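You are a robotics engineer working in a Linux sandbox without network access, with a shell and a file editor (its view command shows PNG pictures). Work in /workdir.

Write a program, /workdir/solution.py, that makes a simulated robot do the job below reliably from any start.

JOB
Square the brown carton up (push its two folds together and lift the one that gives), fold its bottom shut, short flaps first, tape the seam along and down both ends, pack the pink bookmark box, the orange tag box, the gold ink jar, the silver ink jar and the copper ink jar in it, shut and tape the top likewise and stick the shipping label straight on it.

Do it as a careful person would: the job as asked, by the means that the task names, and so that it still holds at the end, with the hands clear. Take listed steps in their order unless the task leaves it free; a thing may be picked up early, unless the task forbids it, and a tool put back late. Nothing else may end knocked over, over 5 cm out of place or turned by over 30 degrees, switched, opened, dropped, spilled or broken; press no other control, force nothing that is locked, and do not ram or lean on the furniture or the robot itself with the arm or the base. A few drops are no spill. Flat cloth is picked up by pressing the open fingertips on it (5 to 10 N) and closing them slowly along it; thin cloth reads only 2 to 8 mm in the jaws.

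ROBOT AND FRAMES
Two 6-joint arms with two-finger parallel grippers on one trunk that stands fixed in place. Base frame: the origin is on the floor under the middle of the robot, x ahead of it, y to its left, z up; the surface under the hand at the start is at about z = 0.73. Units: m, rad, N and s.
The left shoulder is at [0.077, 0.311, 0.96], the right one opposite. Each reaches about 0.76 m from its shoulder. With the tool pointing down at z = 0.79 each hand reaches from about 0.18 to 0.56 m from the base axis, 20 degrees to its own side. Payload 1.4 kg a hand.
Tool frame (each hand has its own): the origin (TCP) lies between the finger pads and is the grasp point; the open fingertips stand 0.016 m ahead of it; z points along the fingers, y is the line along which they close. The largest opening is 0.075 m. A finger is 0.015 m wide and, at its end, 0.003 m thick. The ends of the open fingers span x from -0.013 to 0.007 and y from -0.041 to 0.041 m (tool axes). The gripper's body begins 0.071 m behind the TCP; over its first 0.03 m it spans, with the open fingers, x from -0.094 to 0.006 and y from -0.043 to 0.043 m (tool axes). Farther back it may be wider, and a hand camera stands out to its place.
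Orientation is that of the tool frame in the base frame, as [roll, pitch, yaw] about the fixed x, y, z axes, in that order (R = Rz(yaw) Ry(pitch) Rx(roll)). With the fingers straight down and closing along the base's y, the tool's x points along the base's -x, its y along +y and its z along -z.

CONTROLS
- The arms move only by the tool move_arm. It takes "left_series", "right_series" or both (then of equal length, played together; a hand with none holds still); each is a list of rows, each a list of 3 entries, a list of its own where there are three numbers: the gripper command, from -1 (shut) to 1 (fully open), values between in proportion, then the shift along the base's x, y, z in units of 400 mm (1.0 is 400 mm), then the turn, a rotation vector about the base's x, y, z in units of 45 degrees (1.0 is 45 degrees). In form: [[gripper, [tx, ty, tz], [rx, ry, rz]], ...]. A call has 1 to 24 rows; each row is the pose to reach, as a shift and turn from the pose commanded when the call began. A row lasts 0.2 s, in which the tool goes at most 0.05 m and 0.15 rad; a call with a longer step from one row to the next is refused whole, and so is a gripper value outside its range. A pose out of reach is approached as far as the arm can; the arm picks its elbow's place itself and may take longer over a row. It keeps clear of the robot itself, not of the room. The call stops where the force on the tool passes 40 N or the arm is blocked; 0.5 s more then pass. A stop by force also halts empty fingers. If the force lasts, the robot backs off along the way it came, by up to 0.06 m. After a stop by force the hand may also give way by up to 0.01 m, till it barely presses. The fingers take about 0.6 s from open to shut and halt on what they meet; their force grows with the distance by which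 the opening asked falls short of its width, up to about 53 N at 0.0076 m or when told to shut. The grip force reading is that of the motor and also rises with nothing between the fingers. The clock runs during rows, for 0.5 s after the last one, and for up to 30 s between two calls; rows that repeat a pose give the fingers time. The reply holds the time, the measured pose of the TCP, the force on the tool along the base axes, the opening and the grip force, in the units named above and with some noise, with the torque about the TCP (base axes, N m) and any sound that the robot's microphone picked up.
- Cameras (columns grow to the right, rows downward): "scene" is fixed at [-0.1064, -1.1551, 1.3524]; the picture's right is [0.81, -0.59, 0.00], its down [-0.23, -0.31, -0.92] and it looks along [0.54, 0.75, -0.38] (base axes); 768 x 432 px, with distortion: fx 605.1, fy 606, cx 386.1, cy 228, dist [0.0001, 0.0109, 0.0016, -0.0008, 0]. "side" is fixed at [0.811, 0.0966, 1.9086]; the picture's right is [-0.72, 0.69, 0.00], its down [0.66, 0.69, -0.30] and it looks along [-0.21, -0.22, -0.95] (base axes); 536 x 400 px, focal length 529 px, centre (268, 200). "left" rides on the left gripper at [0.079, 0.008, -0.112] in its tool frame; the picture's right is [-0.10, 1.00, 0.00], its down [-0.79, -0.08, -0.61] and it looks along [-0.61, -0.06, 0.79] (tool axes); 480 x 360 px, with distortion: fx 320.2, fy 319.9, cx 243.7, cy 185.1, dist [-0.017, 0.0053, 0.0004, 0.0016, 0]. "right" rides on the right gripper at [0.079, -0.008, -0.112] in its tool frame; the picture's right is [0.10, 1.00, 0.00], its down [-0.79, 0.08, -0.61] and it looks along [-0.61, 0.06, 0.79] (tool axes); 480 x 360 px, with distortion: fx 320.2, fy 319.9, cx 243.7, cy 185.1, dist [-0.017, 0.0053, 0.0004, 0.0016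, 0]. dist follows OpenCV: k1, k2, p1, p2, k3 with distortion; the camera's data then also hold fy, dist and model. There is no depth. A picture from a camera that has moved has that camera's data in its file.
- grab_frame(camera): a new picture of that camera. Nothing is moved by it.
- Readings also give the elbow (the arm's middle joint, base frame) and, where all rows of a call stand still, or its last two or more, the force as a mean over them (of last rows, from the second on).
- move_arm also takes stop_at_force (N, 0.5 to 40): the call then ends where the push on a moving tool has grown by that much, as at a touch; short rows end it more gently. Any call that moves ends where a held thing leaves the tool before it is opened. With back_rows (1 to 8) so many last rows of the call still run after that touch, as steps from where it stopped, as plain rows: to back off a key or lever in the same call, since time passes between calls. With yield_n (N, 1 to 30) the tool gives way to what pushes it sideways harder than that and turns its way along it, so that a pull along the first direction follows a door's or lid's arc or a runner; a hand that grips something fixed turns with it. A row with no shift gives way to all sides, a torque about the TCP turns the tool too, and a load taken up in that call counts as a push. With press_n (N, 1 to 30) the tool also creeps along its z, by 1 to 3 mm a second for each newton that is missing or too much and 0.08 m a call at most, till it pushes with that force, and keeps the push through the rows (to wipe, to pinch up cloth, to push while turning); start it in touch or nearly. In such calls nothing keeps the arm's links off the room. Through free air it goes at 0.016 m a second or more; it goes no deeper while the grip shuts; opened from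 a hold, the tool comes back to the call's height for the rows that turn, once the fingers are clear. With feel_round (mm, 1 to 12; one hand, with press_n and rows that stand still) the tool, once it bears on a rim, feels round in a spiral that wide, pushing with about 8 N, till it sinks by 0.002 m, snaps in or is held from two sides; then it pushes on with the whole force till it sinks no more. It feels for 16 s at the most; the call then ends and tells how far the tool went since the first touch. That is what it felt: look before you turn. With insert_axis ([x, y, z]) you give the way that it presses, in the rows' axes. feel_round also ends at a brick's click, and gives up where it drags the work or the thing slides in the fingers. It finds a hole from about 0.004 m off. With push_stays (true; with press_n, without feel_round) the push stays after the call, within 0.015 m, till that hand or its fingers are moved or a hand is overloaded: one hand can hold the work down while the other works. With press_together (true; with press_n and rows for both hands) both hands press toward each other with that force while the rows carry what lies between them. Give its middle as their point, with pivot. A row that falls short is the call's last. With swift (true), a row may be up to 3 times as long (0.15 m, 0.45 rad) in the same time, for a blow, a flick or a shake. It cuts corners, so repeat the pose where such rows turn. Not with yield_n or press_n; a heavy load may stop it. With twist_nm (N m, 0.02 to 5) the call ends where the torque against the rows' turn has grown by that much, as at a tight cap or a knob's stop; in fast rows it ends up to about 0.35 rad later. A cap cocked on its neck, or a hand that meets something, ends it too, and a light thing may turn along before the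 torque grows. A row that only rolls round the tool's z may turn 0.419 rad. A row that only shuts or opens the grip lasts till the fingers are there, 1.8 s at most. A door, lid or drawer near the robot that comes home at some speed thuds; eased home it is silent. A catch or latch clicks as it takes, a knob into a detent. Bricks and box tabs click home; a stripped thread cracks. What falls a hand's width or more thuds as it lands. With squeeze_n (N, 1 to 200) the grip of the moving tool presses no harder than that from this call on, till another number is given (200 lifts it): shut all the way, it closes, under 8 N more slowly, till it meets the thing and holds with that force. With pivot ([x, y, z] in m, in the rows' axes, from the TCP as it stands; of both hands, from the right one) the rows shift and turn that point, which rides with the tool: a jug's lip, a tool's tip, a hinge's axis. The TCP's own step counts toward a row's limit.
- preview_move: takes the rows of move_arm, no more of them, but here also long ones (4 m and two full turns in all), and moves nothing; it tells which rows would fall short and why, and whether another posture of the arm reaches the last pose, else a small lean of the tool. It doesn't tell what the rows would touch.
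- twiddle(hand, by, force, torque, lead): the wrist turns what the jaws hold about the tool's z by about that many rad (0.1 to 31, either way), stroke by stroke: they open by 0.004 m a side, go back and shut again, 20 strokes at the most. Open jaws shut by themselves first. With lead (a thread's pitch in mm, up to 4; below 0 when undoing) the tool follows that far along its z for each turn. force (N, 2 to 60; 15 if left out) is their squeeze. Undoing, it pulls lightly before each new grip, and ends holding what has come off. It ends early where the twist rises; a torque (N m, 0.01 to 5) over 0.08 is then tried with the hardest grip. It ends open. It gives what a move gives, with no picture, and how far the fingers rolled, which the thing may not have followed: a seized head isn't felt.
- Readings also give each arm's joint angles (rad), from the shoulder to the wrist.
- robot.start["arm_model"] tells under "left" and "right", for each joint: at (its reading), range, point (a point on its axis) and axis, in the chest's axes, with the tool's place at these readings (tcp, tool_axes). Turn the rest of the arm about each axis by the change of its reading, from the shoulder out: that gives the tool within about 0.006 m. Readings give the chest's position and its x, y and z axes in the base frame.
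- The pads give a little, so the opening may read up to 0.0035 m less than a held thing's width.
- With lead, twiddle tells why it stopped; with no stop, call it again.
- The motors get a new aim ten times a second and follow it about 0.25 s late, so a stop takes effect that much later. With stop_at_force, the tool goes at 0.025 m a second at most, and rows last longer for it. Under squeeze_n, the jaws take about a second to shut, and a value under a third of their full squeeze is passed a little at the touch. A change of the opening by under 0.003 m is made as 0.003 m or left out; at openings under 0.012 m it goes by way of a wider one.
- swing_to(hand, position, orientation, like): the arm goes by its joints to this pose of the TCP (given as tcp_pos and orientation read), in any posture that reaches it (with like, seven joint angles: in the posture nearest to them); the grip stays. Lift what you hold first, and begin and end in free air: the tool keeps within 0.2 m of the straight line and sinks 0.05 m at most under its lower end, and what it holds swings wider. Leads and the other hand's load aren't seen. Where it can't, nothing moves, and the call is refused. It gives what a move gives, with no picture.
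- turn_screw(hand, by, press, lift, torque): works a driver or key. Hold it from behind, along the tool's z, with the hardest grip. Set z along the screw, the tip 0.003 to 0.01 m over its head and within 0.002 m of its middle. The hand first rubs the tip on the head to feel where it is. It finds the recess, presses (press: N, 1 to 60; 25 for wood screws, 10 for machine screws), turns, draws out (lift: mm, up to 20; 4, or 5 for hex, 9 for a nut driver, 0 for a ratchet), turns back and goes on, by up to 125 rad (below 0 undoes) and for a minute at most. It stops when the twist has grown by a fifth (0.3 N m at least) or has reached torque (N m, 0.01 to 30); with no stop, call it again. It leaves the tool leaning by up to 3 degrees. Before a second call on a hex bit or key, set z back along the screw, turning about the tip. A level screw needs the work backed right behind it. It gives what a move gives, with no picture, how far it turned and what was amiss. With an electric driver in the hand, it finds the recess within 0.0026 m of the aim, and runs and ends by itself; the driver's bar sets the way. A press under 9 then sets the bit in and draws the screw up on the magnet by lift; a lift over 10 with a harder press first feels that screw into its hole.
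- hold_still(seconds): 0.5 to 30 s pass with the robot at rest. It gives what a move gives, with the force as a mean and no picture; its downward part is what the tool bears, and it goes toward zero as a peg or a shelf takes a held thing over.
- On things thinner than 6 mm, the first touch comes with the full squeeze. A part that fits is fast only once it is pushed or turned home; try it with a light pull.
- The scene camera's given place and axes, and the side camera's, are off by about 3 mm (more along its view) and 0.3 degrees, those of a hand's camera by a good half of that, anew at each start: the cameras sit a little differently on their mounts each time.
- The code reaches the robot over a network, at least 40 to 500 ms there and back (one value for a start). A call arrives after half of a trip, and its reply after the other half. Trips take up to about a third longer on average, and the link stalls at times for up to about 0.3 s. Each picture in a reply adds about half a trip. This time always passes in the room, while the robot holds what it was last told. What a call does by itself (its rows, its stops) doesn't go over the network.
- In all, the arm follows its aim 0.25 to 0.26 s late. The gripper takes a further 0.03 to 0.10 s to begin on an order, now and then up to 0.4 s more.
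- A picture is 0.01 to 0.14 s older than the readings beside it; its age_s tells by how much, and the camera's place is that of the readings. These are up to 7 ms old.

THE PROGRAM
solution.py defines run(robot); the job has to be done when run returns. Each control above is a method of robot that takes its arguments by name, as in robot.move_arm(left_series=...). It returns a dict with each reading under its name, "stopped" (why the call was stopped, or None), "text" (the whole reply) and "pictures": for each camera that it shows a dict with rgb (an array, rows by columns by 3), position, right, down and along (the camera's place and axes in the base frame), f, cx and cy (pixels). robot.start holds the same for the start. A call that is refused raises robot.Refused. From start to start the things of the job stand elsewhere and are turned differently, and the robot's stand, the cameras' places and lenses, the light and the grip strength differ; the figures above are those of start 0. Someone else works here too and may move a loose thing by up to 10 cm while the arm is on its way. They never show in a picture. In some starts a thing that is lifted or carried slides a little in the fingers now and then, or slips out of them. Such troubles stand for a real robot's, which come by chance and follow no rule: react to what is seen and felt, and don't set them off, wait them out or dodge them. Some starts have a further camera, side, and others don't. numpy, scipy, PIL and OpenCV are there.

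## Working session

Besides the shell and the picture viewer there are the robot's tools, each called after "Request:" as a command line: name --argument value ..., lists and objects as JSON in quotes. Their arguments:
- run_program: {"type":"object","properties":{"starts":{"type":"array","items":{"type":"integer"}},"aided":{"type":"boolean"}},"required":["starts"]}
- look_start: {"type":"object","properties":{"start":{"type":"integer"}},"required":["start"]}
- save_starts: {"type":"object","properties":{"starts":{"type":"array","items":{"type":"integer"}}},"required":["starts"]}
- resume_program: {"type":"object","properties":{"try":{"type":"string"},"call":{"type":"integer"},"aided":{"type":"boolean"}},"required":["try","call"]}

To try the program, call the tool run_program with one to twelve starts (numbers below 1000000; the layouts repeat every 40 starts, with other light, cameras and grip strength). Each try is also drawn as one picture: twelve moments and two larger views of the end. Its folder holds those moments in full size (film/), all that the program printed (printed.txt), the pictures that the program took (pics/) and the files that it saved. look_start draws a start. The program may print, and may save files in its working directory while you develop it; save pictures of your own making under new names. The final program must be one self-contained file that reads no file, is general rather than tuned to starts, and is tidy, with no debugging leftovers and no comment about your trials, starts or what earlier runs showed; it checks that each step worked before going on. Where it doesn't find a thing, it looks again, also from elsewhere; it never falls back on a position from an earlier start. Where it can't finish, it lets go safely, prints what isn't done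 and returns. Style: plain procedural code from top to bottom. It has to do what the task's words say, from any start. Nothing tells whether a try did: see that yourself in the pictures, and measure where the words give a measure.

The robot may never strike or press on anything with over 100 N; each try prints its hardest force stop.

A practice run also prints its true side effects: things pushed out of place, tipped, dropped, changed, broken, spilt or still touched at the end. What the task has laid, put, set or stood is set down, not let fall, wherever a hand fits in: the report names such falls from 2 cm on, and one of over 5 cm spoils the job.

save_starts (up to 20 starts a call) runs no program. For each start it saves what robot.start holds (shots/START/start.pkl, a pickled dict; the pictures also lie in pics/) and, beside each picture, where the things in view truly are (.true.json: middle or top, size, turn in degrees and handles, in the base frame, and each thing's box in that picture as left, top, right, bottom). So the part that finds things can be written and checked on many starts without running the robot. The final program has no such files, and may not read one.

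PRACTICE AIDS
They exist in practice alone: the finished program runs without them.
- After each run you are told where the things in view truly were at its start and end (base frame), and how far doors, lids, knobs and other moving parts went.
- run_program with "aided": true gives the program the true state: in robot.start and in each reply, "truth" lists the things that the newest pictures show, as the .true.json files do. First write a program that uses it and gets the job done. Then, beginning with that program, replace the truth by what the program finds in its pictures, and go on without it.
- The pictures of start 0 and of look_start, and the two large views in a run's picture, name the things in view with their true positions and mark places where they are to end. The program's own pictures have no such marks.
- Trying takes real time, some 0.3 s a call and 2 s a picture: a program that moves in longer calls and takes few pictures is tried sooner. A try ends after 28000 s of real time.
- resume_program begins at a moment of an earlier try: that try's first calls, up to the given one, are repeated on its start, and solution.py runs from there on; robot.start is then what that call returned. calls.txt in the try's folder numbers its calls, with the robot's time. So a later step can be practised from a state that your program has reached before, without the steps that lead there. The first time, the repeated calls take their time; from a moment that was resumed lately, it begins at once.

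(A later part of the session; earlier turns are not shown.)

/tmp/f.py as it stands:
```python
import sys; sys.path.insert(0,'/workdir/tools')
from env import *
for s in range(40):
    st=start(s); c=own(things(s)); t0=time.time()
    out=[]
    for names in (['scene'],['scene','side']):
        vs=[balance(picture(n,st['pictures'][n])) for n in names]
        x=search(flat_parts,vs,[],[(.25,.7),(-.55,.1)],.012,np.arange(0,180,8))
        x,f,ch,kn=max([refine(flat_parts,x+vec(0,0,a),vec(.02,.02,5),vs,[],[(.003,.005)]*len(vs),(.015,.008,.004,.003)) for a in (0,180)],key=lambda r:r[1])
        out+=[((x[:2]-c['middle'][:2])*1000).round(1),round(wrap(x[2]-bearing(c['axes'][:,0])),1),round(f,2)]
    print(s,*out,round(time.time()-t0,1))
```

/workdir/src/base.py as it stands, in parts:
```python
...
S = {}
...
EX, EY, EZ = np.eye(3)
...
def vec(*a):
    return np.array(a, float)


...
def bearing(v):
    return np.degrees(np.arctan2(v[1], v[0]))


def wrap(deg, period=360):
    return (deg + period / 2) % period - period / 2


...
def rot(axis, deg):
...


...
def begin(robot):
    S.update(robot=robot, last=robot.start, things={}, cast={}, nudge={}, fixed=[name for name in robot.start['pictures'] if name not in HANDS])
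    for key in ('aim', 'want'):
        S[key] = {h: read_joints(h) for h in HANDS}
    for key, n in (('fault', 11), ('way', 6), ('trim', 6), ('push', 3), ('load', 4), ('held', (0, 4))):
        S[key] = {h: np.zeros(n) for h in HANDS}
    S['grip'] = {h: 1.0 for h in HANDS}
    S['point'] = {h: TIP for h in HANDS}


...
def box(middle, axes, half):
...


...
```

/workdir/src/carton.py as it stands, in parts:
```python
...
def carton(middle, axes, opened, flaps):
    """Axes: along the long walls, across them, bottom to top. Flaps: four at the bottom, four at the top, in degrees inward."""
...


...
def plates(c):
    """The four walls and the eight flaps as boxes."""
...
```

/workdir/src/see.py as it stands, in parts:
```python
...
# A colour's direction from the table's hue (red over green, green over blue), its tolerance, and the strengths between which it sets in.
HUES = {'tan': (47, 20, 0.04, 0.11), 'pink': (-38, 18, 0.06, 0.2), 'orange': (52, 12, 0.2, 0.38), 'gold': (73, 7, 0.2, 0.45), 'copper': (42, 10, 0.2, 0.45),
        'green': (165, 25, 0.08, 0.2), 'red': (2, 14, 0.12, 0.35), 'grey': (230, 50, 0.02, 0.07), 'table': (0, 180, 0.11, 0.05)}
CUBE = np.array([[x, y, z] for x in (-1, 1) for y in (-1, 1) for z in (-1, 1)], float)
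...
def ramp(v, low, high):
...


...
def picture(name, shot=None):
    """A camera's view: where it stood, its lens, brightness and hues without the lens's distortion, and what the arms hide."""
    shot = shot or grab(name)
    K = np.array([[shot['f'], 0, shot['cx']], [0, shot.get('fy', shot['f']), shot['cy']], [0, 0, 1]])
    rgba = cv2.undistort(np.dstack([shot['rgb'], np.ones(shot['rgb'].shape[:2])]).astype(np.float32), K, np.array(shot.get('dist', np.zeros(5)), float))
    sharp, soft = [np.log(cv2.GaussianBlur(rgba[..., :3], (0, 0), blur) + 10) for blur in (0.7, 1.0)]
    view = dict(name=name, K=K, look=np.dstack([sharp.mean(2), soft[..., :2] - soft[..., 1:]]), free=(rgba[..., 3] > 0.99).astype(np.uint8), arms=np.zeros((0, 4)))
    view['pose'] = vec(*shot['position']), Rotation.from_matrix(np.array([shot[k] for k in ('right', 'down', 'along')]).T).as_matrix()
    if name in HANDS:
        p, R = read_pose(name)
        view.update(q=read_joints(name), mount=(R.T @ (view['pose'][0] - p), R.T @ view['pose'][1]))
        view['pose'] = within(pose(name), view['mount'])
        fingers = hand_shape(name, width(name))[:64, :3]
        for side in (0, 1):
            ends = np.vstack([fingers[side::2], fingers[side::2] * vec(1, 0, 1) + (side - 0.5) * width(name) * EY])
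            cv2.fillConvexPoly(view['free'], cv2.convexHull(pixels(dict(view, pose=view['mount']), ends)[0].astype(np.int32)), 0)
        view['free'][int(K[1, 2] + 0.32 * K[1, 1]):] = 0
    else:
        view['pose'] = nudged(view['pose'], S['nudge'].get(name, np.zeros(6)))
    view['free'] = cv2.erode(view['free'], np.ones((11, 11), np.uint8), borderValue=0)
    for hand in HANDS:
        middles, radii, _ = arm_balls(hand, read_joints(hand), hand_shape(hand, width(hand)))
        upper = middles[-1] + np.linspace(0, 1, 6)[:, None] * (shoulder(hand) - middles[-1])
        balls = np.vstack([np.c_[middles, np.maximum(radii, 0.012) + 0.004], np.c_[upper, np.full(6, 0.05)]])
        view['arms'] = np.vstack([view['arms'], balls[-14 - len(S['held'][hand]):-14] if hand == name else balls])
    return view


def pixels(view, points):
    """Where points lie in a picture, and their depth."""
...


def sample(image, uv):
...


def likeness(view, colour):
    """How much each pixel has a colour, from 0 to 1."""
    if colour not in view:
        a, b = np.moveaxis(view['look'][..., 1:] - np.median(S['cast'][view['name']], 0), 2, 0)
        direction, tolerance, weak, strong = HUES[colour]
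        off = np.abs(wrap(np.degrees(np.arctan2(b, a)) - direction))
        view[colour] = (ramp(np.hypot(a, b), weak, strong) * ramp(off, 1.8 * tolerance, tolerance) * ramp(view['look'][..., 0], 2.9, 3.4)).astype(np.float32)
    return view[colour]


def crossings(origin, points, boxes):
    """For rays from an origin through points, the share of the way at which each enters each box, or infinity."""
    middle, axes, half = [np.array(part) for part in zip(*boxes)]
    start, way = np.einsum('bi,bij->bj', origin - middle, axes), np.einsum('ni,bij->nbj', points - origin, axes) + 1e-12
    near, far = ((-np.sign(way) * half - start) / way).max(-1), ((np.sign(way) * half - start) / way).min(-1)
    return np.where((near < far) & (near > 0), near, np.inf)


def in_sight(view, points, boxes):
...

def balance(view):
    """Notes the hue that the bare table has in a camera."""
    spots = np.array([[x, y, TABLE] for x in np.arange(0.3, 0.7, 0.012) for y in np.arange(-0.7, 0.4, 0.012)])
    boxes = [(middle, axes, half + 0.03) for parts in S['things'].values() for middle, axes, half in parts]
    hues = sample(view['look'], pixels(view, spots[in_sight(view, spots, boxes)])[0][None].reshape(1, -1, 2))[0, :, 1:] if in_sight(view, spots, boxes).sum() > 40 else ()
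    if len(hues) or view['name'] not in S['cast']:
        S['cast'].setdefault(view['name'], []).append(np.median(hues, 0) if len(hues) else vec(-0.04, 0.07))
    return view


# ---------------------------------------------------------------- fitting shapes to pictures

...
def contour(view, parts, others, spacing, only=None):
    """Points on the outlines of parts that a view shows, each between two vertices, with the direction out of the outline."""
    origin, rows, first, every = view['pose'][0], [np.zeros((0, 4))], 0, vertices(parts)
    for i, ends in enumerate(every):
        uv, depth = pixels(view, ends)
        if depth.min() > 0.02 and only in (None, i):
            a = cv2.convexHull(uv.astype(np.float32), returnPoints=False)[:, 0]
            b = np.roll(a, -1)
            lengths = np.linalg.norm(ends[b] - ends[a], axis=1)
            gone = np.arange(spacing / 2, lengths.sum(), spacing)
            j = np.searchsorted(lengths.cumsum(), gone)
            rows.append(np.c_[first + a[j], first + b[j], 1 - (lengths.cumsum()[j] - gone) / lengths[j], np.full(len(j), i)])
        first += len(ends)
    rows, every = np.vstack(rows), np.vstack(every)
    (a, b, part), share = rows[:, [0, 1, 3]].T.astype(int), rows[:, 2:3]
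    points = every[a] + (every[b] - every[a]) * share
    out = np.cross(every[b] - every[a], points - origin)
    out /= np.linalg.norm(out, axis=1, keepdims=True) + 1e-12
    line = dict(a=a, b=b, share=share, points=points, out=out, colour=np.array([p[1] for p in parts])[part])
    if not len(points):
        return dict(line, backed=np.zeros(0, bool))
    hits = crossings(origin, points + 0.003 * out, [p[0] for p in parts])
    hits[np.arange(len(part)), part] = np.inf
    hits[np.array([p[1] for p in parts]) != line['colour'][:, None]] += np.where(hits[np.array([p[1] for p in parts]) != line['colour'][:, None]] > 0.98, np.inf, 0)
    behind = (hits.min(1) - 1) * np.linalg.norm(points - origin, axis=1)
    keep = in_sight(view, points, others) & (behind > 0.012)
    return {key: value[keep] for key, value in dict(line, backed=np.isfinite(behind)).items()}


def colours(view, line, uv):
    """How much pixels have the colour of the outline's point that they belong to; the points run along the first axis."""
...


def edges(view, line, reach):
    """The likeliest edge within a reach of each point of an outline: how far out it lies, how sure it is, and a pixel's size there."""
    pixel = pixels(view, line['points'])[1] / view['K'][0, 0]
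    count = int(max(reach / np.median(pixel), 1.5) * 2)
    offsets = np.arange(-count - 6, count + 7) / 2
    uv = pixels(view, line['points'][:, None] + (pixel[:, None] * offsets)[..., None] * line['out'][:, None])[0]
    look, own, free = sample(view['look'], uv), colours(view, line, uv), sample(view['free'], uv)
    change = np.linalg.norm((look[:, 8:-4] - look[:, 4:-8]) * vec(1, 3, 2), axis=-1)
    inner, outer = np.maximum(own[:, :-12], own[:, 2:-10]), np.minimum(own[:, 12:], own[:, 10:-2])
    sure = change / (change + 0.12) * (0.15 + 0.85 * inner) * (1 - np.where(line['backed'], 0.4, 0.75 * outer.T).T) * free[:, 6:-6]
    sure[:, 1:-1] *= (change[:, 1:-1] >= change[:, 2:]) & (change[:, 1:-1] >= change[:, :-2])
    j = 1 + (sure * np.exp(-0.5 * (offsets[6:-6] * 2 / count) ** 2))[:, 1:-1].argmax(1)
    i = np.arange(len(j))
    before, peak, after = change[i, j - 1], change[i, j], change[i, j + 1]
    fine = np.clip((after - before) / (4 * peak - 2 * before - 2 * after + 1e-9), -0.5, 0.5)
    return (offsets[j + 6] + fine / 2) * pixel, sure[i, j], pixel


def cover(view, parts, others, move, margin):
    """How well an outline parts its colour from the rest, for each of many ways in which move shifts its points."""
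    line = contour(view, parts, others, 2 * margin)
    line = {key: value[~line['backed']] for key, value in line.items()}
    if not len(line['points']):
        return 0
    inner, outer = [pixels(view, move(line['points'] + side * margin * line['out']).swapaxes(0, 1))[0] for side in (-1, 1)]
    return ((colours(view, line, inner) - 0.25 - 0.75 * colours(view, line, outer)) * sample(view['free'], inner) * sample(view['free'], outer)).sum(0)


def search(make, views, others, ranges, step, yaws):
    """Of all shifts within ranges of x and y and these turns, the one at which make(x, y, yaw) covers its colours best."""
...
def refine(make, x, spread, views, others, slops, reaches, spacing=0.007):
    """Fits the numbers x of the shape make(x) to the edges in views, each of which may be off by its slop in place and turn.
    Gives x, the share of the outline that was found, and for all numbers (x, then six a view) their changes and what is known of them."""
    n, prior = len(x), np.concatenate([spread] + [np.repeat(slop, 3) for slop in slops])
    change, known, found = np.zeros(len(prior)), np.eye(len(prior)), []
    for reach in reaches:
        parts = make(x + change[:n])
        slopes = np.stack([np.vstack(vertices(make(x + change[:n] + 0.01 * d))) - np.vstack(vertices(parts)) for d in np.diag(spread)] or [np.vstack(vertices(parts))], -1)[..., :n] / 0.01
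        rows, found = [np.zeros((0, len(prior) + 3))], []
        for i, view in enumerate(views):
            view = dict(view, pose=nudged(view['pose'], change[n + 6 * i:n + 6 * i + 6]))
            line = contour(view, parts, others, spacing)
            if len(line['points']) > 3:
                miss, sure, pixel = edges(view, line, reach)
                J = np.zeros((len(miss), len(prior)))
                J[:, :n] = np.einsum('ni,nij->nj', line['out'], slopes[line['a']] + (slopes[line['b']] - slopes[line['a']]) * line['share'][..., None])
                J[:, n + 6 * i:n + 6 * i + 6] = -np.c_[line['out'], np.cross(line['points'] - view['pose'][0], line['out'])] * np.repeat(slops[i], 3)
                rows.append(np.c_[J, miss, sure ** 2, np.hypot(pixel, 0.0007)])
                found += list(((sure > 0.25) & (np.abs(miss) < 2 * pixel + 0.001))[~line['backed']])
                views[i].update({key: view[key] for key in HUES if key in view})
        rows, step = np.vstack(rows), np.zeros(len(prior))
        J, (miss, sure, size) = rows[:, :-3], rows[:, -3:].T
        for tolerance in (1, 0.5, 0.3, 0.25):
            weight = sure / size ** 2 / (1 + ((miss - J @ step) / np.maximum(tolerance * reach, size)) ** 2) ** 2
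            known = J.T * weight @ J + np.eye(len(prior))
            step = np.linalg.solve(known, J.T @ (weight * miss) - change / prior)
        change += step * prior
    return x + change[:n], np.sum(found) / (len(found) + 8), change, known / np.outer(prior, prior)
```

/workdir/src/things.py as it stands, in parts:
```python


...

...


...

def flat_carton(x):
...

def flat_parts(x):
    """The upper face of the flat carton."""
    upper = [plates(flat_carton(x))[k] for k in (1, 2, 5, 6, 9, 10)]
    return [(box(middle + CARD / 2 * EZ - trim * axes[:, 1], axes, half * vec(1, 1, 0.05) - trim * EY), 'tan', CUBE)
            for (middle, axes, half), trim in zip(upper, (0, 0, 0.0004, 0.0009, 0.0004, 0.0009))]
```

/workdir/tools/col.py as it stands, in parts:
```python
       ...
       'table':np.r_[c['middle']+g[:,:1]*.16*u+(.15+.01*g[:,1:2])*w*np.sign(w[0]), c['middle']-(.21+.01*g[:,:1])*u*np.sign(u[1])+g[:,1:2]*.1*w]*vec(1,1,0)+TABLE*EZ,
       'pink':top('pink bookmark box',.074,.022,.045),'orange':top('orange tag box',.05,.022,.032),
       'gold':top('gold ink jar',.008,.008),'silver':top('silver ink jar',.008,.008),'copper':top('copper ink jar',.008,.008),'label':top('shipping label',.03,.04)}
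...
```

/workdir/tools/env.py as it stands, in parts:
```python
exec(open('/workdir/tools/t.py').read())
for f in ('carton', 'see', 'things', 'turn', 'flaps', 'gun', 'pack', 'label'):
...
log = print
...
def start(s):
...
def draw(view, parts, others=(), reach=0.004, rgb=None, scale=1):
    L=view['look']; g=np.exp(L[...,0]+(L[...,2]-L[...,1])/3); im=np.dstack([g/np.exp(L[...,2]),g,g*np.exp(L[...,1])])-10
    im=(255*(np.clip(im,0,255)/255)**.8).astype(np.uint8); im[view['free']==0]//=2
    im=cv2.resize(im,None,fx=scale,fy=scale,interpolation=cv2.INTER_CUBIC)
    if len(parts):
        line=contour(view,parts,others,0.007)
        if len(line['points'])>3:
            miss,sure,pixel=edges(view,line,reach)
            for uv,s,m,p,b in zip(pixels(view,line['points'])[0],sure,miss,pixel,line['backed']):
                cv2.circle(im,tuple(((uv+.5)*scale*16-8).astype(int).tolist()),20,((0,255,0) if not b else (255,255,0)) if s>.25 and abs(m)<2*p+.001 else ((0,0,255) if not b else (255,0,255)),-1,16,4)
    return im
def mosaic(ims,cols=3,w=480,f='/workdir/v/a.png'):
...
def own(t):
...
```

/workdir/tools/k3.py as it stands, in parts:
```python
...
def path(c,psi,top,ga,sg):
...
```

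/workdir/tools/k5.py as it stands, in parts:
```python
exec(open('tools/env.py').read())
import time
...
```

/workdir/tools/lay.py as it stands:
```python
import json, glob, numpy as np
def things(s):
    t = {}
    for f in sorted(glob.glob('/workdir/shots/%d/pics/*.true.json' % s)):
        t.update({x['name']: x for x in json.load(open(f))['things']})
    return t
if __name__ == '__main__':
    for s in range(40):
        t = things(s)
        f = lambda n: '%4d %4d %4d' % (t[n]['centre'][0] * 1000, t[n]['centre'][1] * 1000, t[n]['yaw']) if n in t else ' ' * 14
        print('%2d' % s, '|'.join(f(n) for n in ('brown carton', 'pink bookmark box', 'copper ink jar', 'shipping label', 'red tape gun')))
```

View /workdir/v/a.png

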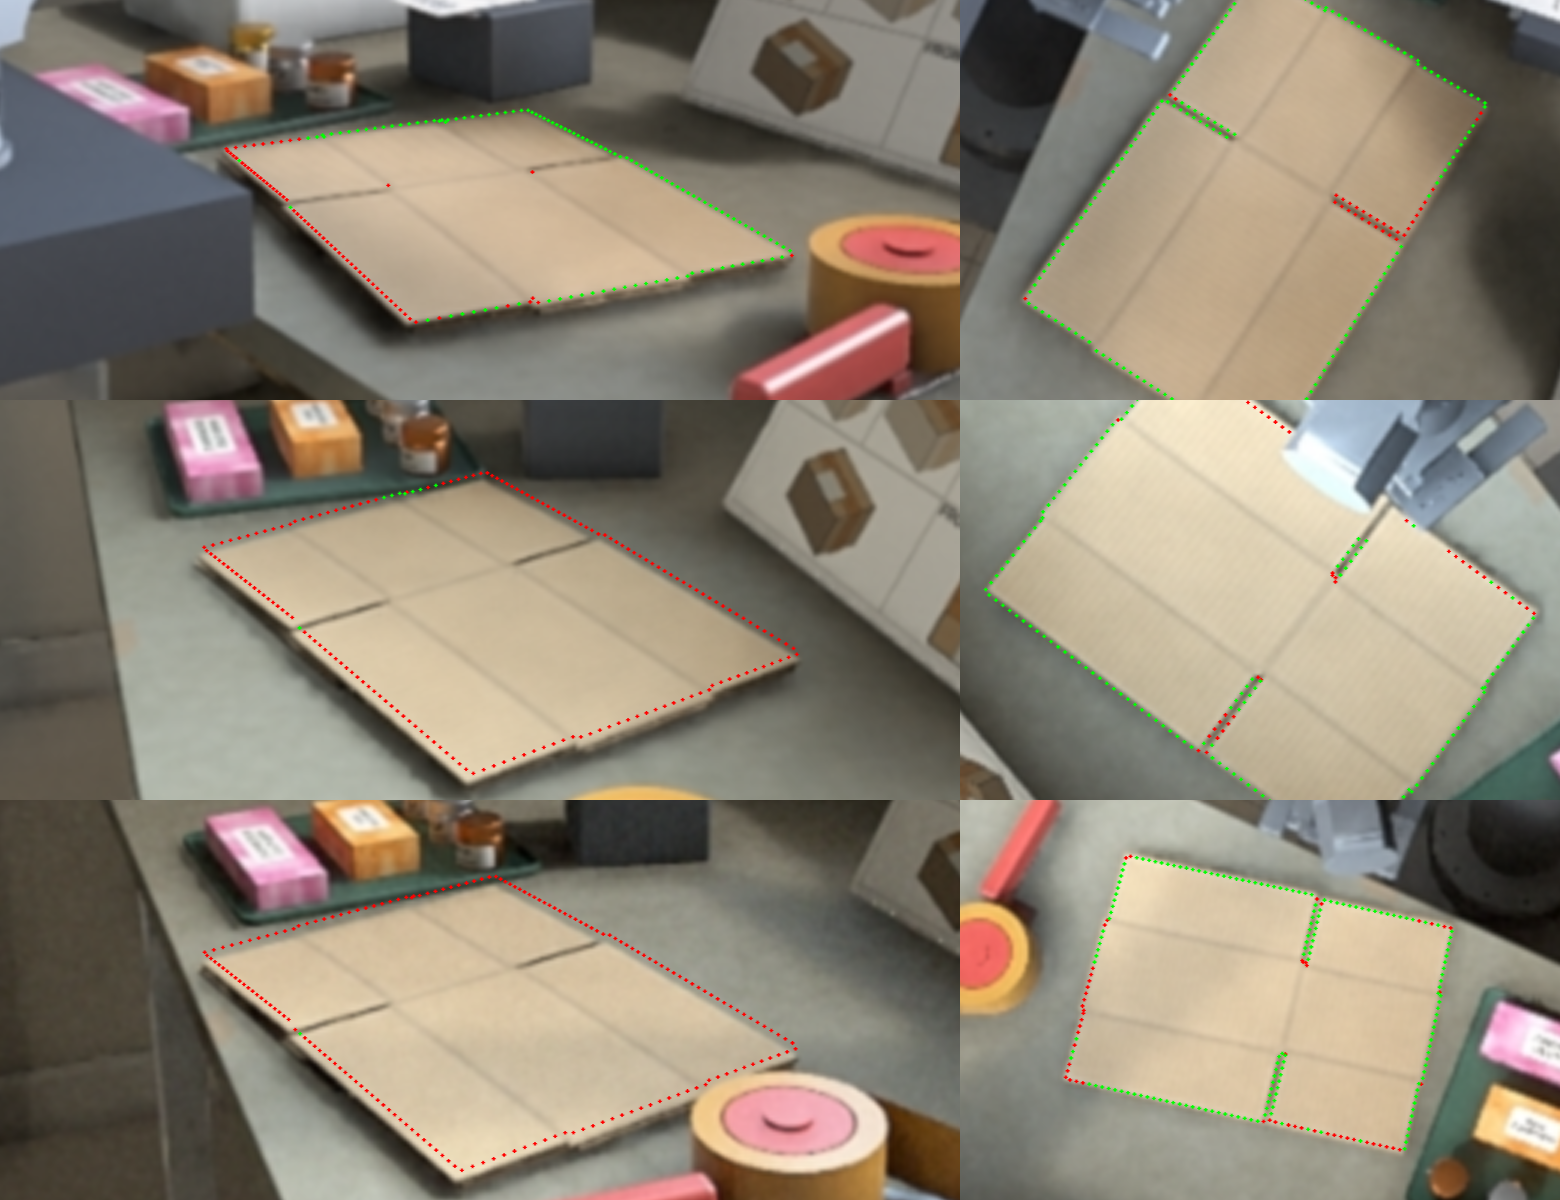

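```bash
cd /workdir && cat > /tmp/g.py <<'E'
import sys; sys.path.insert(0,'/workdir/tools')
from env import *
R={}
for s in range(40):
    st=start(s); t=things(s); c=own(t); x=vec(*c['middle'][:2],bearing(c['axes'][:,0]))
    if s in (3,15,32,33,26): continue
    for n in ('scene','side'):
        v=balance(picture(n,st['pictures'][n]))
        pk=t['pink bookmark box']
        for tag,parts in (('flat',flat_parts(x)),('pink',[(box(pk['centre'],rot(EZ,pk['yaw']),vec(*pk['size'])/2),'pink',CUBE)])):
            line=contour(v,parts,[],.007)
            if len(line['points'])<5: continue
            miss,sure,pixel=edges(v,line,.012); o=line['out']
            if n=='scene':
                d=o@v['pose'][1]; groups={'far':d[:,1]<-.5,'near':d[:,1]>.5}
            else:
                rel=(line['points']-c['middle'])@c['axes']; d=o@c['axes']
                groups={'u+':(d[:,0]>.7)&(rel[:,0]>.15),'u-':(d[:,0]<-.7)&(rel[:,0]<-.15),'w+L':(d[:,2]>.7)&(rel[:,0]<0.03),'w-L':(d[:,2]<-.7)&(rel[:,0]<0.03),'w+S':(d[:,2]>.7)&(rel[:,0]>0.04),'w-S':(d[:,2]<-.7)&(rel[:,0]>0.04)} if tag=='flat' else {'x+':o[:,0]>.7,'x-':o[:,0]<-.7,'y+':o[:,1]>.7,'y-':o[:,1]<-.7}
                d=o@v['pose'][1]; groups.update(down=d[:,1]>.7,up=d[:,1]<-.7,right=d[:,0]>.7,left=d[:,0]<-.7)
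            for g,m in groups.items():
                m=m&(sure>.25)
                if m.sum()>3: R.setdefault((n,tag,g),[]).append(np.median(miss[m])*1000)
for k,v in sorted(R.items()): print(k,len(v),'mean %.1f sd %.1f'%(np.mean(v),np.std(v)))
E
python3 /tmp/g.py
```

```text
('scene', 'flat', 'far') 35 mean 0.6 sd 3.6
('scene', 'flat', 'near') 34 mean 3.8 sd 2.3
('scene', 'pink', 'far') 35 mean 1.5 sd 4.0
('scene', 'pink', 'near') 35 mean -0.0 sd 4.2
('side', 'flat', 'down') 34 mean -0.2 sd 3.4
('side', 'flat', 'left') 35 mean 2.8 sd 2.8
('side', 'flat', 'right') 30 mean 0.2 sd 3.0
('side', 'flat', 'u+') 34 mean -0.2 sd 3.3
('side', 'flat', 'u-') 24 mean 2.1 sd 3.5
('side', 'flat', 'up') 35 mean 3.3 sd 3.1
('side', 'flat', 'w+L') 29 mean 3.1 sd 2.8
('side', 'flat', 'w+S') 33 mean 4.4 sd 2.5
('side', 'flat', 'w-L') 25 mean 1.4 sd 2.7
('side', 'flat', 'w-S') 30 mean 0.2 sd 2.6
('side', 'pink', 'down') 33 mean -0.2 sd 3.1
('side', 'pink', 'left') 32 mean 3.9 sd 2.3
('side', 'pink', 'right') 30 mean 0.9 sd 2.3
('side', 'pink', 'up') 33 mean 3.8 sd 2.8
('side', 'pink', 'x+') 35 mean 3.8 sd 3.0
('side', 'pink', 'x-') 35 mean 0.6 sd 2.4
('side', 'pink', 'y+') 29 mean 1.4 sd 3.5
('side', 'pink', 'y-') 28 mean 3.0 sd 3.0
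```

```bash
cd /workdir && python3 - <<'E'
s=open('src/see.py').read()
s=s.replace("K = np.array([[shot['f'], 0, shot['cx']], [0, shot.get('fy', shot['f']), shot['cy']], [0, 0, 1]])","K = np.array([[shot['f'], 0, shot['cx'] - 0.5], [0, shot.get('fy', shot['f']), shot['cy'] - 0.5], [0, 0, 1]])")
s=s.replace("""    sharp, soft = [np.log(cv2.GaussianBlur(rgba[..., :3], (0, 0), blur) + 10) for blur in (0.7, 1.0)]
    view = dict(name=name, K=K, look=np.dstack([sharp.mean(2), soft[..., :2] - soft[..., 1:]]), free=(rgba[..., 3] > 0.99).astype(np.uint8), arms=np.zeros((0, 4)))
""","""    sharp, soft = [cv2.GaussianBlur(rgba[..., :3], (0, 0), blur) + 10 for blur in (0.6, 1.0)]
    view = dict(name=name, K=K, look=np.dstack([sharp.mean(2), 3 * (soft[..., 0] - soft[..., 1]), 2 * (soft[..., 1] - soft[..., 2])]),
                hues=np.log(soft[..., :2] / soft[..., 1:]), free=(rgba[..., 3] > 0.99).astype(np.uint8), arms=np.zeros((0, 4)), likeness={})
""")
s=s.replace("""    if colour not in view:
        a, b = np.moveaxis(view['look'][..., 1:] - np.median""","""    if colour not in view['likeness']:
        a, b = np.moveaxis(view['hues'] - np.median""")
s=s.replace("view[colour] = (ramp","view['likeness'][colour] = (ramp").replace("ramp(view['look'][..., 0], 2.9, 3.4)","ramp(view['look'][..., 0], 18, 30)").replace("    return view[colour]","    return view['likeness'][colour]")
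s=s.replace("""    hues = sample(view['look'], pixels(view, spots[in_sight(view, spots, boxes)])[0][None].reshape(1, -1, 2))[0, :, 1:] if in_sight(view, spots, boxes).sum() > 40 else ()
    if len(hues) or view['name'] not in S['cast']:
        S['cast'].setdefault(view['name'], []).append(np.median(hues, 0) if len(hues) else vec(-0.04, 0.07))
""","""    hues = sample(view['hues'], pixels(view, spots)[0][None])[0, in_sight(view, spots, boxes)]
    if len(hues) > 40 or view['name'] not in S['cast']:
        S['cast'].setdefault(view['name'], []).append(np.median(hues, 0) if len(hues) > 40 else vec(-0.04, 0.07))
""")
s=s.replace("np.linalg.norm((look[:, 8:-4] - look[:, 4:-8]) * vec(1, 3, 2), axis=-1)","np.linalg.norm(look[:, 8:-4] - look[:, 4:-8], axis=-1)")
s=s.replace("sure = change / (change + 0.12) *","sure = change / (change + 0.1 * np.maximum(look[:, :-12, 0], look[:, 12:, 0]) + 3) *")
s=s.replace("                views[i].update({key: view[key] for key in HUES if key in view})\n","")
s=s.replace("""    hits[np.array([p[1] for p in parts]) != line['colour'][:, None]] += np.where(hits[np.array([p[1] for p in parts]) != line['colour'][:, None]] > 0.98, np.inf, 0)
""","""    hits[(np.array([p[1] for p in parts]) != line['colour'][:, None]) & (hits > 0.98)] = np.inf
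""")
open('src/see.py','w').write(s)
s=open('src/things.py').read()
s=s[:s.index("def flat_parts")]+'''def flat_parts(x):
    """The upper layer of the flat carton."""
    every = plates(flat_carton(x))
    return [(box(every[k][0] - trim * every[k][1][:, 1], every[k][1], every[k][2] - trim * EY), 'tan', CUBE)
            for k, trim in ((1, 0), (2, 0), (5, 0.0004), (6, 0.0009), (9, 0.0004), (10, 0.0009))]
'''
open('src/things.py','w').write(s)
s=open('tools/env.py').read()
s=s.replace("L=view['look']; g=np.exp(L[...,0]+(L[...,2]-L[...,1])/3); im=np.dstack([g/np.exp(L[...,2]),g,g*np.exp(L[...,1])])-10","L=view['look']; g=L[...,0]+(L[...,2]/2-L[...,1]/3)/3; im=np.dstack([g-L[...,2]/2,g,g+L[...,1]/3])-10")
open('tools/env.py','w').write(s)
E
python3 /tmp/g.py; python3 /tmp/f.py | awk '{printf "%s%s", $0, (NR%2?"  ||  ":"\n")}'
```

```text
('scene', 'flat', 'far') 35 mean -0.4 sd 3.7
('scene', 'flat', 'near') 35 mean 1.9 sd 2.6
('scene', 'pink', 'far') 35 mean -0.2 sd 4.1
('scene', 'pink', 'near') 35 mean -0.8 sd 4.0
('side', 'flat', 'down') 34 mean -0.0 sd 3.3
('side', 'flat', 'left') 35 mean 1.0 sd 3.0
('side', 'flat', 'right') 29 mean 0.7 sd 2.3
('side', 'flat', 'u+') 34 mean -1.1 sd 2.7
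('side', 'flat', 'u-') 24 mean 1.7 sd 2.8
('side', 'flat', 'up') 35 mean 2.0 sd 3.0
('side', 'flat', 'w+L') 29 mean 1.7 sd 2.2
('side', 'flat', 'w+S') 34 mean 3.4 sd 2.5
('side', 'flat', 'w-L') 25 mean 1.0 sd 3.2
('side', 'flat', 'w-S') 31 mean 0.0 sd 2.7
('side', 'pink', 'down') 33 mean -1.8 sd 3.4
('side', 'pink', 'left') 32 mean 0.6 sd 2.3
('side', 'pink', 'right') 30 mean -0.4 sd 2.3
('side', 'pink', 'up') 33 mean 1.1 sd 3.1
('side', 'pink', 'x+') 35 mean 1.1 sd 2.8
('side', 'pink', 'x-') 35 mean -1.4 sd 2.7
('side', 'pink', 'y+') 29 mean -1.1 sd 3.0
('side', 'pink', 'y-') 28 mean 0.7 sd 2.7
0 [  1.4 -19.4] -0.5 0.76 [  0.8 -11.3] 0.3 0.62 0.9  ||  1 [-8.  -5.1] 0.1 0.82 [6.1 2.5] -0.1 0.81 0.9
2 [2.4 0.4] -0.1 0.87 [2.6 1. ] -0.1 0.83 0.8  ||  3 [-1.9 12.4] 1.0 0.55 [-2.6  7.6] 0.6 0.69 0.9
4 [ 0.6 -6. ] -0.1 0.87 [-1.1 -4.2] -0.2 0.85 0.8  ||  5 [3.  0.9] -0.2 0.69 [3.6 1.1] -0.3 0.55 0.8
6 [6.7 0.6] 0.2 0.78 [4.1 1.9] -0.1 0.77 0.9  ||  7 [-2.7 -7.2] 0.4 0.59 [ 1.1 -5.9] 0.0 0.74 0.9
8 [-8.2  1.5] -0.0 0.66 [1.  3.4] -0.2 0.82 0.9  ||  9 [-4.4  1.4] 179.2 0.51 [-0.1  1.7] 179.8 0.5 0.8
10 [ 6.3 -5.1] -0.0 0.84 [ 5.5 -2.3] 0.1 0.76 0.9  ||  11 [ -2.7 -13.9] 0.4 0.75 [ -2.1 -11.6] 0.2 0.74 0.8
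12 [  85.5 -429.2] 104.5 0.13 [-0.9 -2.9] -0.2 0.53 0.9  ||  13 [ -4.2 -12.4] -0.1 0.86 [-4.1 -9.9] -0.2 0.79 0.9
14 [  0.8 -10.1] 0.2 0.76 [ 0.1 -6.6] 0.0 0.83 0.8  ||  15 [-0.5 -1. ] 0.3 0.79 [ 1.3 -0.6] 0.1 0.77 0.8
16 [3.4 6.4] 0.0 0.81 [5.  2.2] -0.2 0.73 0.9  ||  17 [-5.2 -7.7] -0.1 0.58 [-3.2 -5.2] -0.2 0.62 0.9
18 [-3.5 -3.3] 0.3 0.51 [-0.4 -2.2] -0.1 0.65 0.8  ||  19 [ 1.2 -2.6] 0.0 0.75 [ 1.4 -1.8] -0.1 0.81 0.9
20 [ 3.1 -5.8] -0.4 0.87 [-0.3 -4. ] -0.2 0.81 0.8  ||  21 [-8. -5.] -0.6 0.72 [-8.9 -3.4] -0.3 0.82 0.9
22 [ 4.6 -2. ] -0.4 0.92 [ 1.2 -1.5] -0.2 0.84 0.9  ||  23 [ 1.1 -8.3] 0.0 0.91 [-0.2 -5. ] 0.0 0.85 0.9
24 [-14.2 -16. ] -0.1 0.57 [ 0.5 -3. ] -0.1 0.43 0.9  ||  25 [-196.  -104.4] 179.9 0.33 [-1.5 -6. ] -0.0 0.64 0.9
26 [-2.3 -2.6] 0.1 0.71 [-2.1  0.1] -0.0 0.76 0.8  ||  27 [ 0.4 -7.4] -0.1 0.85 [-0.1 -4.3] -0.1 0.85 0.8
28 [  5.2 -13.2] -0.3 0.78 [  2.3 -10.7] -0.0 0.73 0.9  ||  29 [-5.  -4.5] 0.3 0.72 [-4.1 -3.3] 0.1 0.63 0.8
30 [-13.9 -32.6] 0.9 0.65 [-0.6  2.7] -0.0 0.89 0.9  ||  31 [-1.7  1.6] -0.2 0.89 [0.8 2.2] -0.3 0.81 0.9
32 [-6.8 19.5] -176.3 0.4 [3.1 1.2] 0.2 0.74 0.8  ||  33 [ 20.7 150. ] 0.7 0.29 [4.1 6. ] -0.2 0.4 0.8
34 [ -7.1 -18.3] 0.3 0.67 [-4.9 -8.5] -0.3 0.45 0.8  ||  35 [1.4 0. ] -0.1 0.88 [ 2.1 -0.4] -0.2 0.81 0.9
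36 [  16.3 -333.1] 129.3 0.28 [-3.4 -1.5] -0.1 0.48 0.9  ||  37 [-17.7 -10.4] -0.4 0.79 [-3.3 -4.3] 0.1 0.73 0.9
38 [ 0.8 -1.2] 0.6 0.88 [3.1 4.4] -0.2 0.85 0.8  ||  39 [10.3 -6.9] 0.2 0.63 [-1.2 -5.7] 0.3 0.57 0.8
```

```bash
cd /workdir && cat > /tmp/g2.py <<'E'
import sys; sys.path.insert(0,'/workdir/tools')
from env import *
ims=[]
for s in (12,25,33,36,9,30):
    st=start(s); c=own(things(s)); x=vec(*c['middle'][:2],bearing(c['axes'][:,0]))
    v=balance(picture('scene',st['pictures']['scene'])); ims.append(draw(v,flat_parts(x)))
    ims.append(np.dstack([(likeness(v,'tan')*255).astype(np.uint8)]*3))
    h=v['hues']-S['cast']['scene'][0]
    ims.append(np.clip(128+np.dstack([(h[...,0]-.6*h[...,1])*1200]*3),0,255).astype(np.uint8))
mosaic(ims,3,440)
E
python3 /tmp/g2.py
```

```text
(no output)
```

View /workdir/v/a.png

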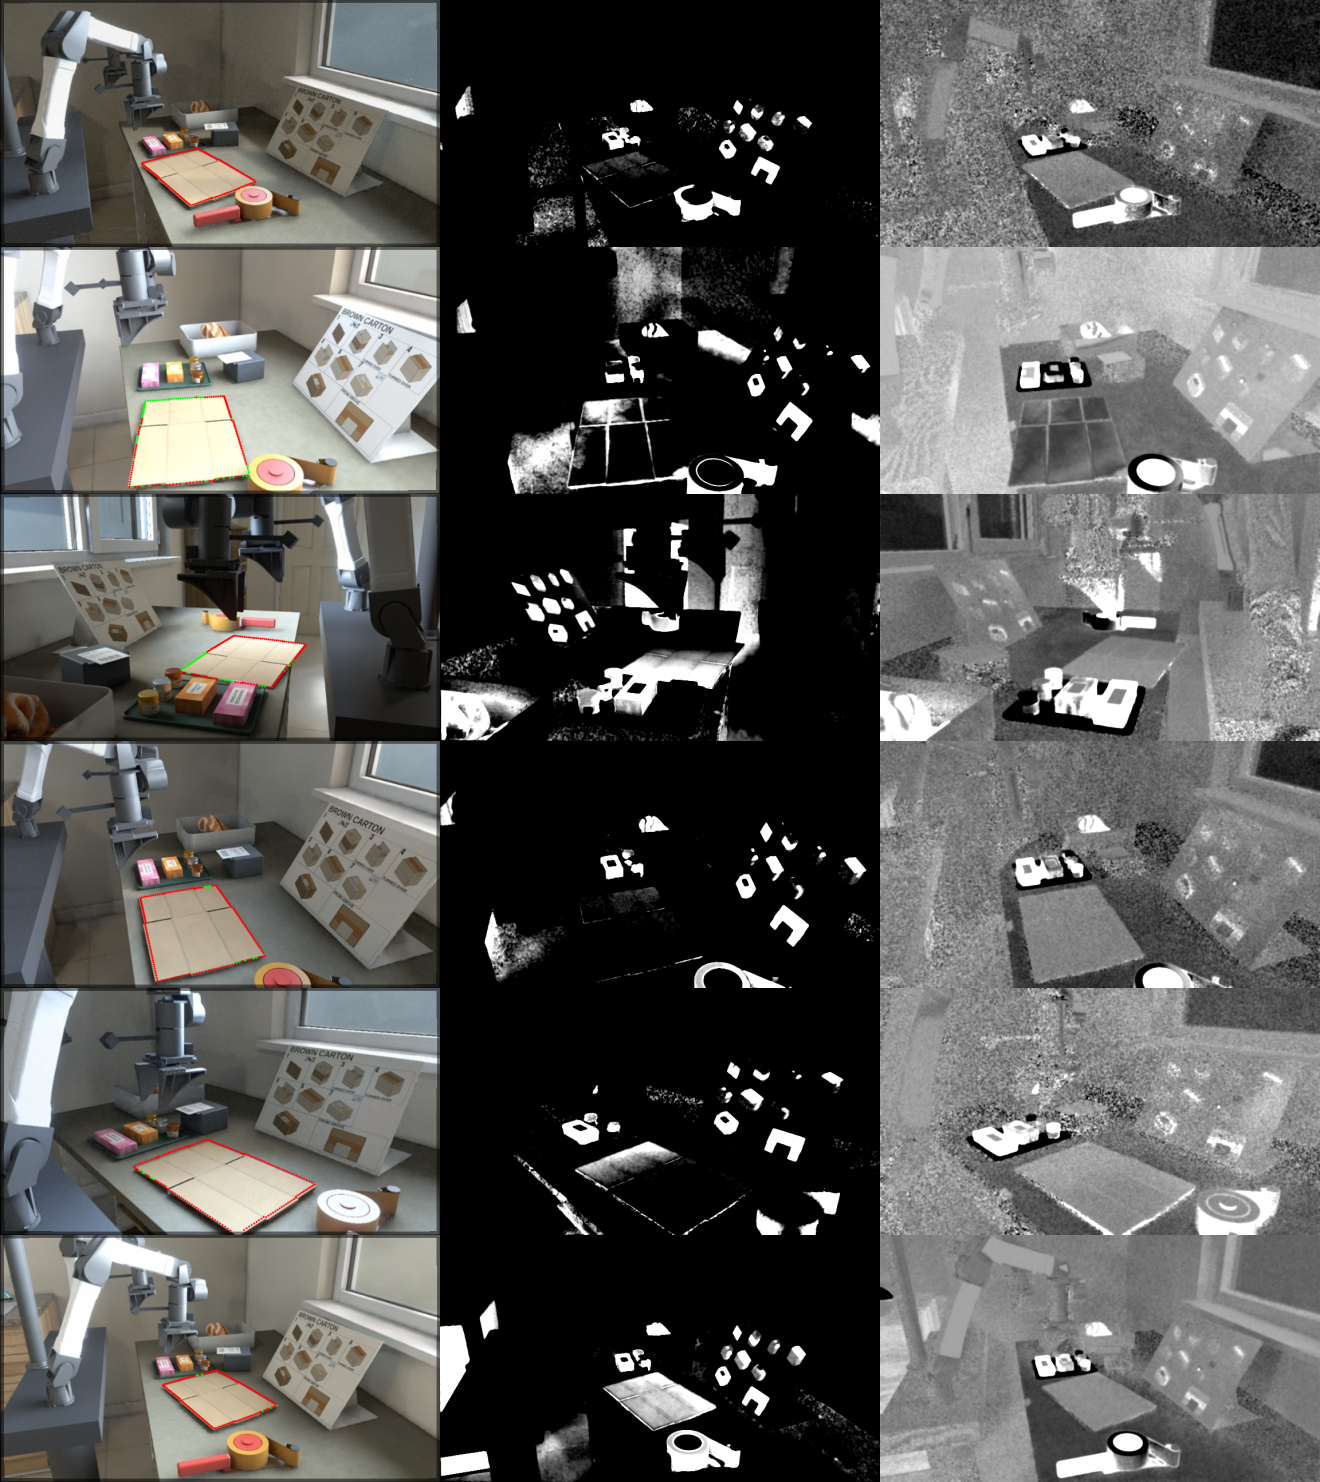

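```bash
cd /workdir && python3 - <<'E'
s=open('src/see.py').read()
a=s.index("def likeness"); b=s.index("def crossings")
s=s[:a]+'''def likeness(view, colour):
    """How much each pixel has a colour, from 0 to 1; warmth has no bounds and needs no knowledge of the camera's cast."""
    if colour == 'warm':
        return np.minimum(view['hues'].sum(2), 0.6) / np.float32(0.12)
    if colour not in view['likeness']:
        *cast, tan = np.median(S['cast'][view['name']], 0)
        a, b = np.moveaxis(view['hues'] - cast, 2, 0)
        direction, tolerance, weak, strong = HUES[colour]
        strength = (a + b) / tan if colour == 'tan' else np.hypot(a, b)
        off = np.abs(wrap(np.degrees(np.arctan2(b, a)) - direction))
        view['likeness'][colour] = (ramp(strength, weak, strong) * ramp(off, 1.8 * tolerance, tolerance) * ramp(view['look'][..., 0], 18, 30)).astype(np.float32)
    return view['likeness'][colour]


'''+s[b:]
s=s.replace("'tan': (47, 20, 0.04, 0.11)","'tan': (52, 38, 0.25, 0.65)")
a=s.index("def balance"); b=s.index("# ---------------------------------------------------------------- fitting")
s=s[:a]+'''def balance(view, parts):
    """Notes the hue that the table has round the flat carton in this camera, and how much warmer the carton is."""
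    line = contour(view, parts, [], 0.005)
    if len(line['points']) > 30:
        table, card = [np.median(sample(view['hues'], pixels(view, line['points'][None] + side * line['out'])[0])[0], 0) for side in (0.025, -0.015)]
        S['cast'].setdefault(view['name'], []).append(np.r_[table, np.clip((card - table).sum(), 0.12, 0.3)])


'''+s[b:]
s=s.replace("((colours(view, line, inner) - 0.25 - 0.75 * colours(view, line, outer)) *","((np.clip(colours(view, line, inner) - colours(view, line, outer), -0.5, 1) - 0.2) *")
open('src/see.py','w').write(s)
s=open('src/things.py').read()
s=s.replace("def flat_parts(x):","def flat_parts(x, colour='tan'):").replace("every[k][2] - trim * EY), 'tan', CUBE)","every[k][2] - trim * EY), colour, CUBE)")
open('src/things.py','w').write(s)
E
cat > /tmp/f.py <<'E'
import sys; sys.path.insert(0,'/workdir/tools')
from env import *
for s in range(40):
    st=start(s); c=own(things(s)); t0=time.time()
    out=[]
    for names in (['scene'],['scene','side']):
        S['cast']={}
        vs=[picture(n,st['pictures'][n]) for n in names]
        x=search(lambda x:flat_parts(x,'warm'),vs,[],[(.25,.7),(-.55,.1)],.012,np.arange(0,180,8))
        for v in vs: balance(v,flat_parts(x))
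        vs=[v for v in vs if v['name'] in S['cast']]
        x,f,ch,kn=max([refine(flat_parts,x+vec(0,0,a),vec(.02,.02,5),vs,[],[(.003,.005)]*len(vs),(.015,.008,.004,.003)) for a in (0,180)],key=lambda r:r[1])
        out+=[((x[:2]-c['middle'][:2])*1000).round(0),round(wrap(x[2]-bearing(c['axes'][:,0])),1),round(f,2)]
    print(s,*out,S['cast']['scene'][0].round(2))
E
python3 /tmp/f.py | awk '{printf "%s%s", $0, (NR%2?"  ||  ":"\n")}'
```

```text
0 [-21. -40.] 0.3 0.78 [ 4. -8.] 0.1 0.72 [-0.09  0.05  0.24]  ||  1 [1. 3.] 0.2 0.79 [5. 2.] -0.1 0.78 [-0.04  0.05  0.24]
2 [ 2. -3.] 0.2 0.79 [ 3. -1.] 0.0 0.81 [-0.03  0.14  0.24]  ||  3 [-1. 13.] 0.7 0.88 [2. 8.] 0.2 0.84 [-0.01  0.06  0.24]
4 [ 0. -7.] 0.1 0.73 [-1. -5.] -0.0 0.78 [-0.07  0.08  0.23]  ||  5 [ 2. -5.] -0.2 0.77 [0. 2.] 0.1 0.78 [-0.03  0.08  0.22]
6 [7. 5.] -0.1 0.8 [4. 1.] 0.1 0.82 [0.02 0.1  0.23]  ||  7 [-2. -7.] -0.1 0.75 [ 1. -6.] -0.1 0.77 [0.01 0.08 0.23]
8 [ -7. -12.] -176.7 0.62 [1. 3.] -0.2 0.75 [-0.03  0.04  0.24]  ||  9 [-16. -16.] 0.5 0.63 [-0. -6.] 0.2 0.72 [-0.06  0.03  0.2 ]
10 [ 6. -6.] 0.1 0.83 [ 6. -2.] 0.2 0.75 [-0.1   0.03  0.25]  ||  11 [ -3. -14.] 0.5 0.69 [ -2. -11.] 0.3 0.63 [-0.05  0.07  0.22]
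12 [-13. -40.] 0.6 0.75 [2. 0.] 0.2 0.7 [0.   0.11 0.21]  ||  13 [ -5. -12.] -0.0 0.84 [ -4. -10.] -0.2 0.79 [0.02 0.15 0.23]
14 [ -9. -15.] 0.3 0.77 [ -6. -10.] -0.0 0.82 [-0.05  0.06  0.24]  ||  15 [-0. -2.] 0.2 0.79 [ 1. -1.] 0.0 0.8 [0.   0.09 0.25]
16 [ 2. -1.] 0.6 0.78 [5. 2.] -0.2 0.7 [-0.08  0.05  0.24]  ||  17 [-6. -8.] 0.1 0.81 [-3. -6.] -0.1 0.79 [0.05 0.12 0.18]
18 [-4. -6.] -0.0 0.85 [-1. -6.] -0.2 0.8 [-0.05  0.06  0.22]  ||  19 [ 1. -2.] 0.2 0.82 [ 2. -2.] -0.0 0.84 [-0.02  0.07  0.22]
20 [ 3. -6.] -0.4 0.85 [-1. -4.] -0.2 0.84 [0.01 0.12 0.25]  ||  21 [ 6. -3.] -0.0 0.91 [-9. -4.] -0.2 0.81 [-0.01  0.07  0.2 ]
22 [ 4. -2.] -0.3 0.9 [ 1. -1.] -0.2 0.84 [-0.05  0.04  0.24]  ||  23 [ 1. -8.] 0.0 0.91 [-0. -5.] 0.0 0.86 [-0.03  0.07  0.25]
24 [-6. -4.] 0.3 0.8 [ 3. -1.] 0.0 0.72 [-0.05  0.08  0.19]  ||  25 [-4. -9.] -0.2 0.7 [-2. -7.] -0.1 0.74 [-0.02  0.07  0.13]
26 [-2. -4.] 0.1 0.74 [-2. -1.] -0.0 0.76 [0.02 0.08 0.22]  ||  27 [ 0. -8.] -0.0 0.86 [-0. -5.] -0.1 0.85 [-0.06  0.04  0.25]
28 [  5. -13.] -0.3 0.82 [  2. -10.] 0.1 0.73 [-0.04  0.08  0.23]  ||  29 [3. 4.] -177.5 0.66 [ -5. -15.] 0.4 0.72 [0.   0.1  0.17]
30 [-14. -35.] 1.1 0.68 [-0. -0.] -0.0 0.74 [-0.02  0.09  0.24]  ||  31 [ -2. -12.] 0.4 0.76 [1. 2.] -0.3 0.77 [-0.1   0.02  0.24]
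32 [-10.  27.] 0.6 0.56 [2. 3.] 0.1 0.74 [-0.11  0.03  0.21]  ||  33 [ 4. 25.] -176.1 0.38 [ 4. -1.] -0.0 0.43 [0.   0.05 0.16]
34 [-11. -12.] 0.9 0.76 [-7. -6.] 0.6 0.71 [-0.07  0.05  0.24]  ||  35 [1. 1.] -0.2 0.87 [0. 2.] -0.1 0.8 [0.   0.13 0.2 ]
36 [ -6. -10.] 0.1 0.9 [-6. -7.] 0.1 0.88 [-0.05  0.04  0.25]  ||  37 [-18. -11.] -0.4 0.8 [-5. -5.] 0.0 0.77 [-0.01  0.09  0.24]
38 [ 1. -2.] 0.7 0.88 [ 1. -3.] 0.1 0.82 [-0.03  0.1   0.25]  ||  39 [ 8. -7.] 0.3 0.75 [ 7. -4.] 0.2 0.81 [-0.05  0.07  0.24]
```

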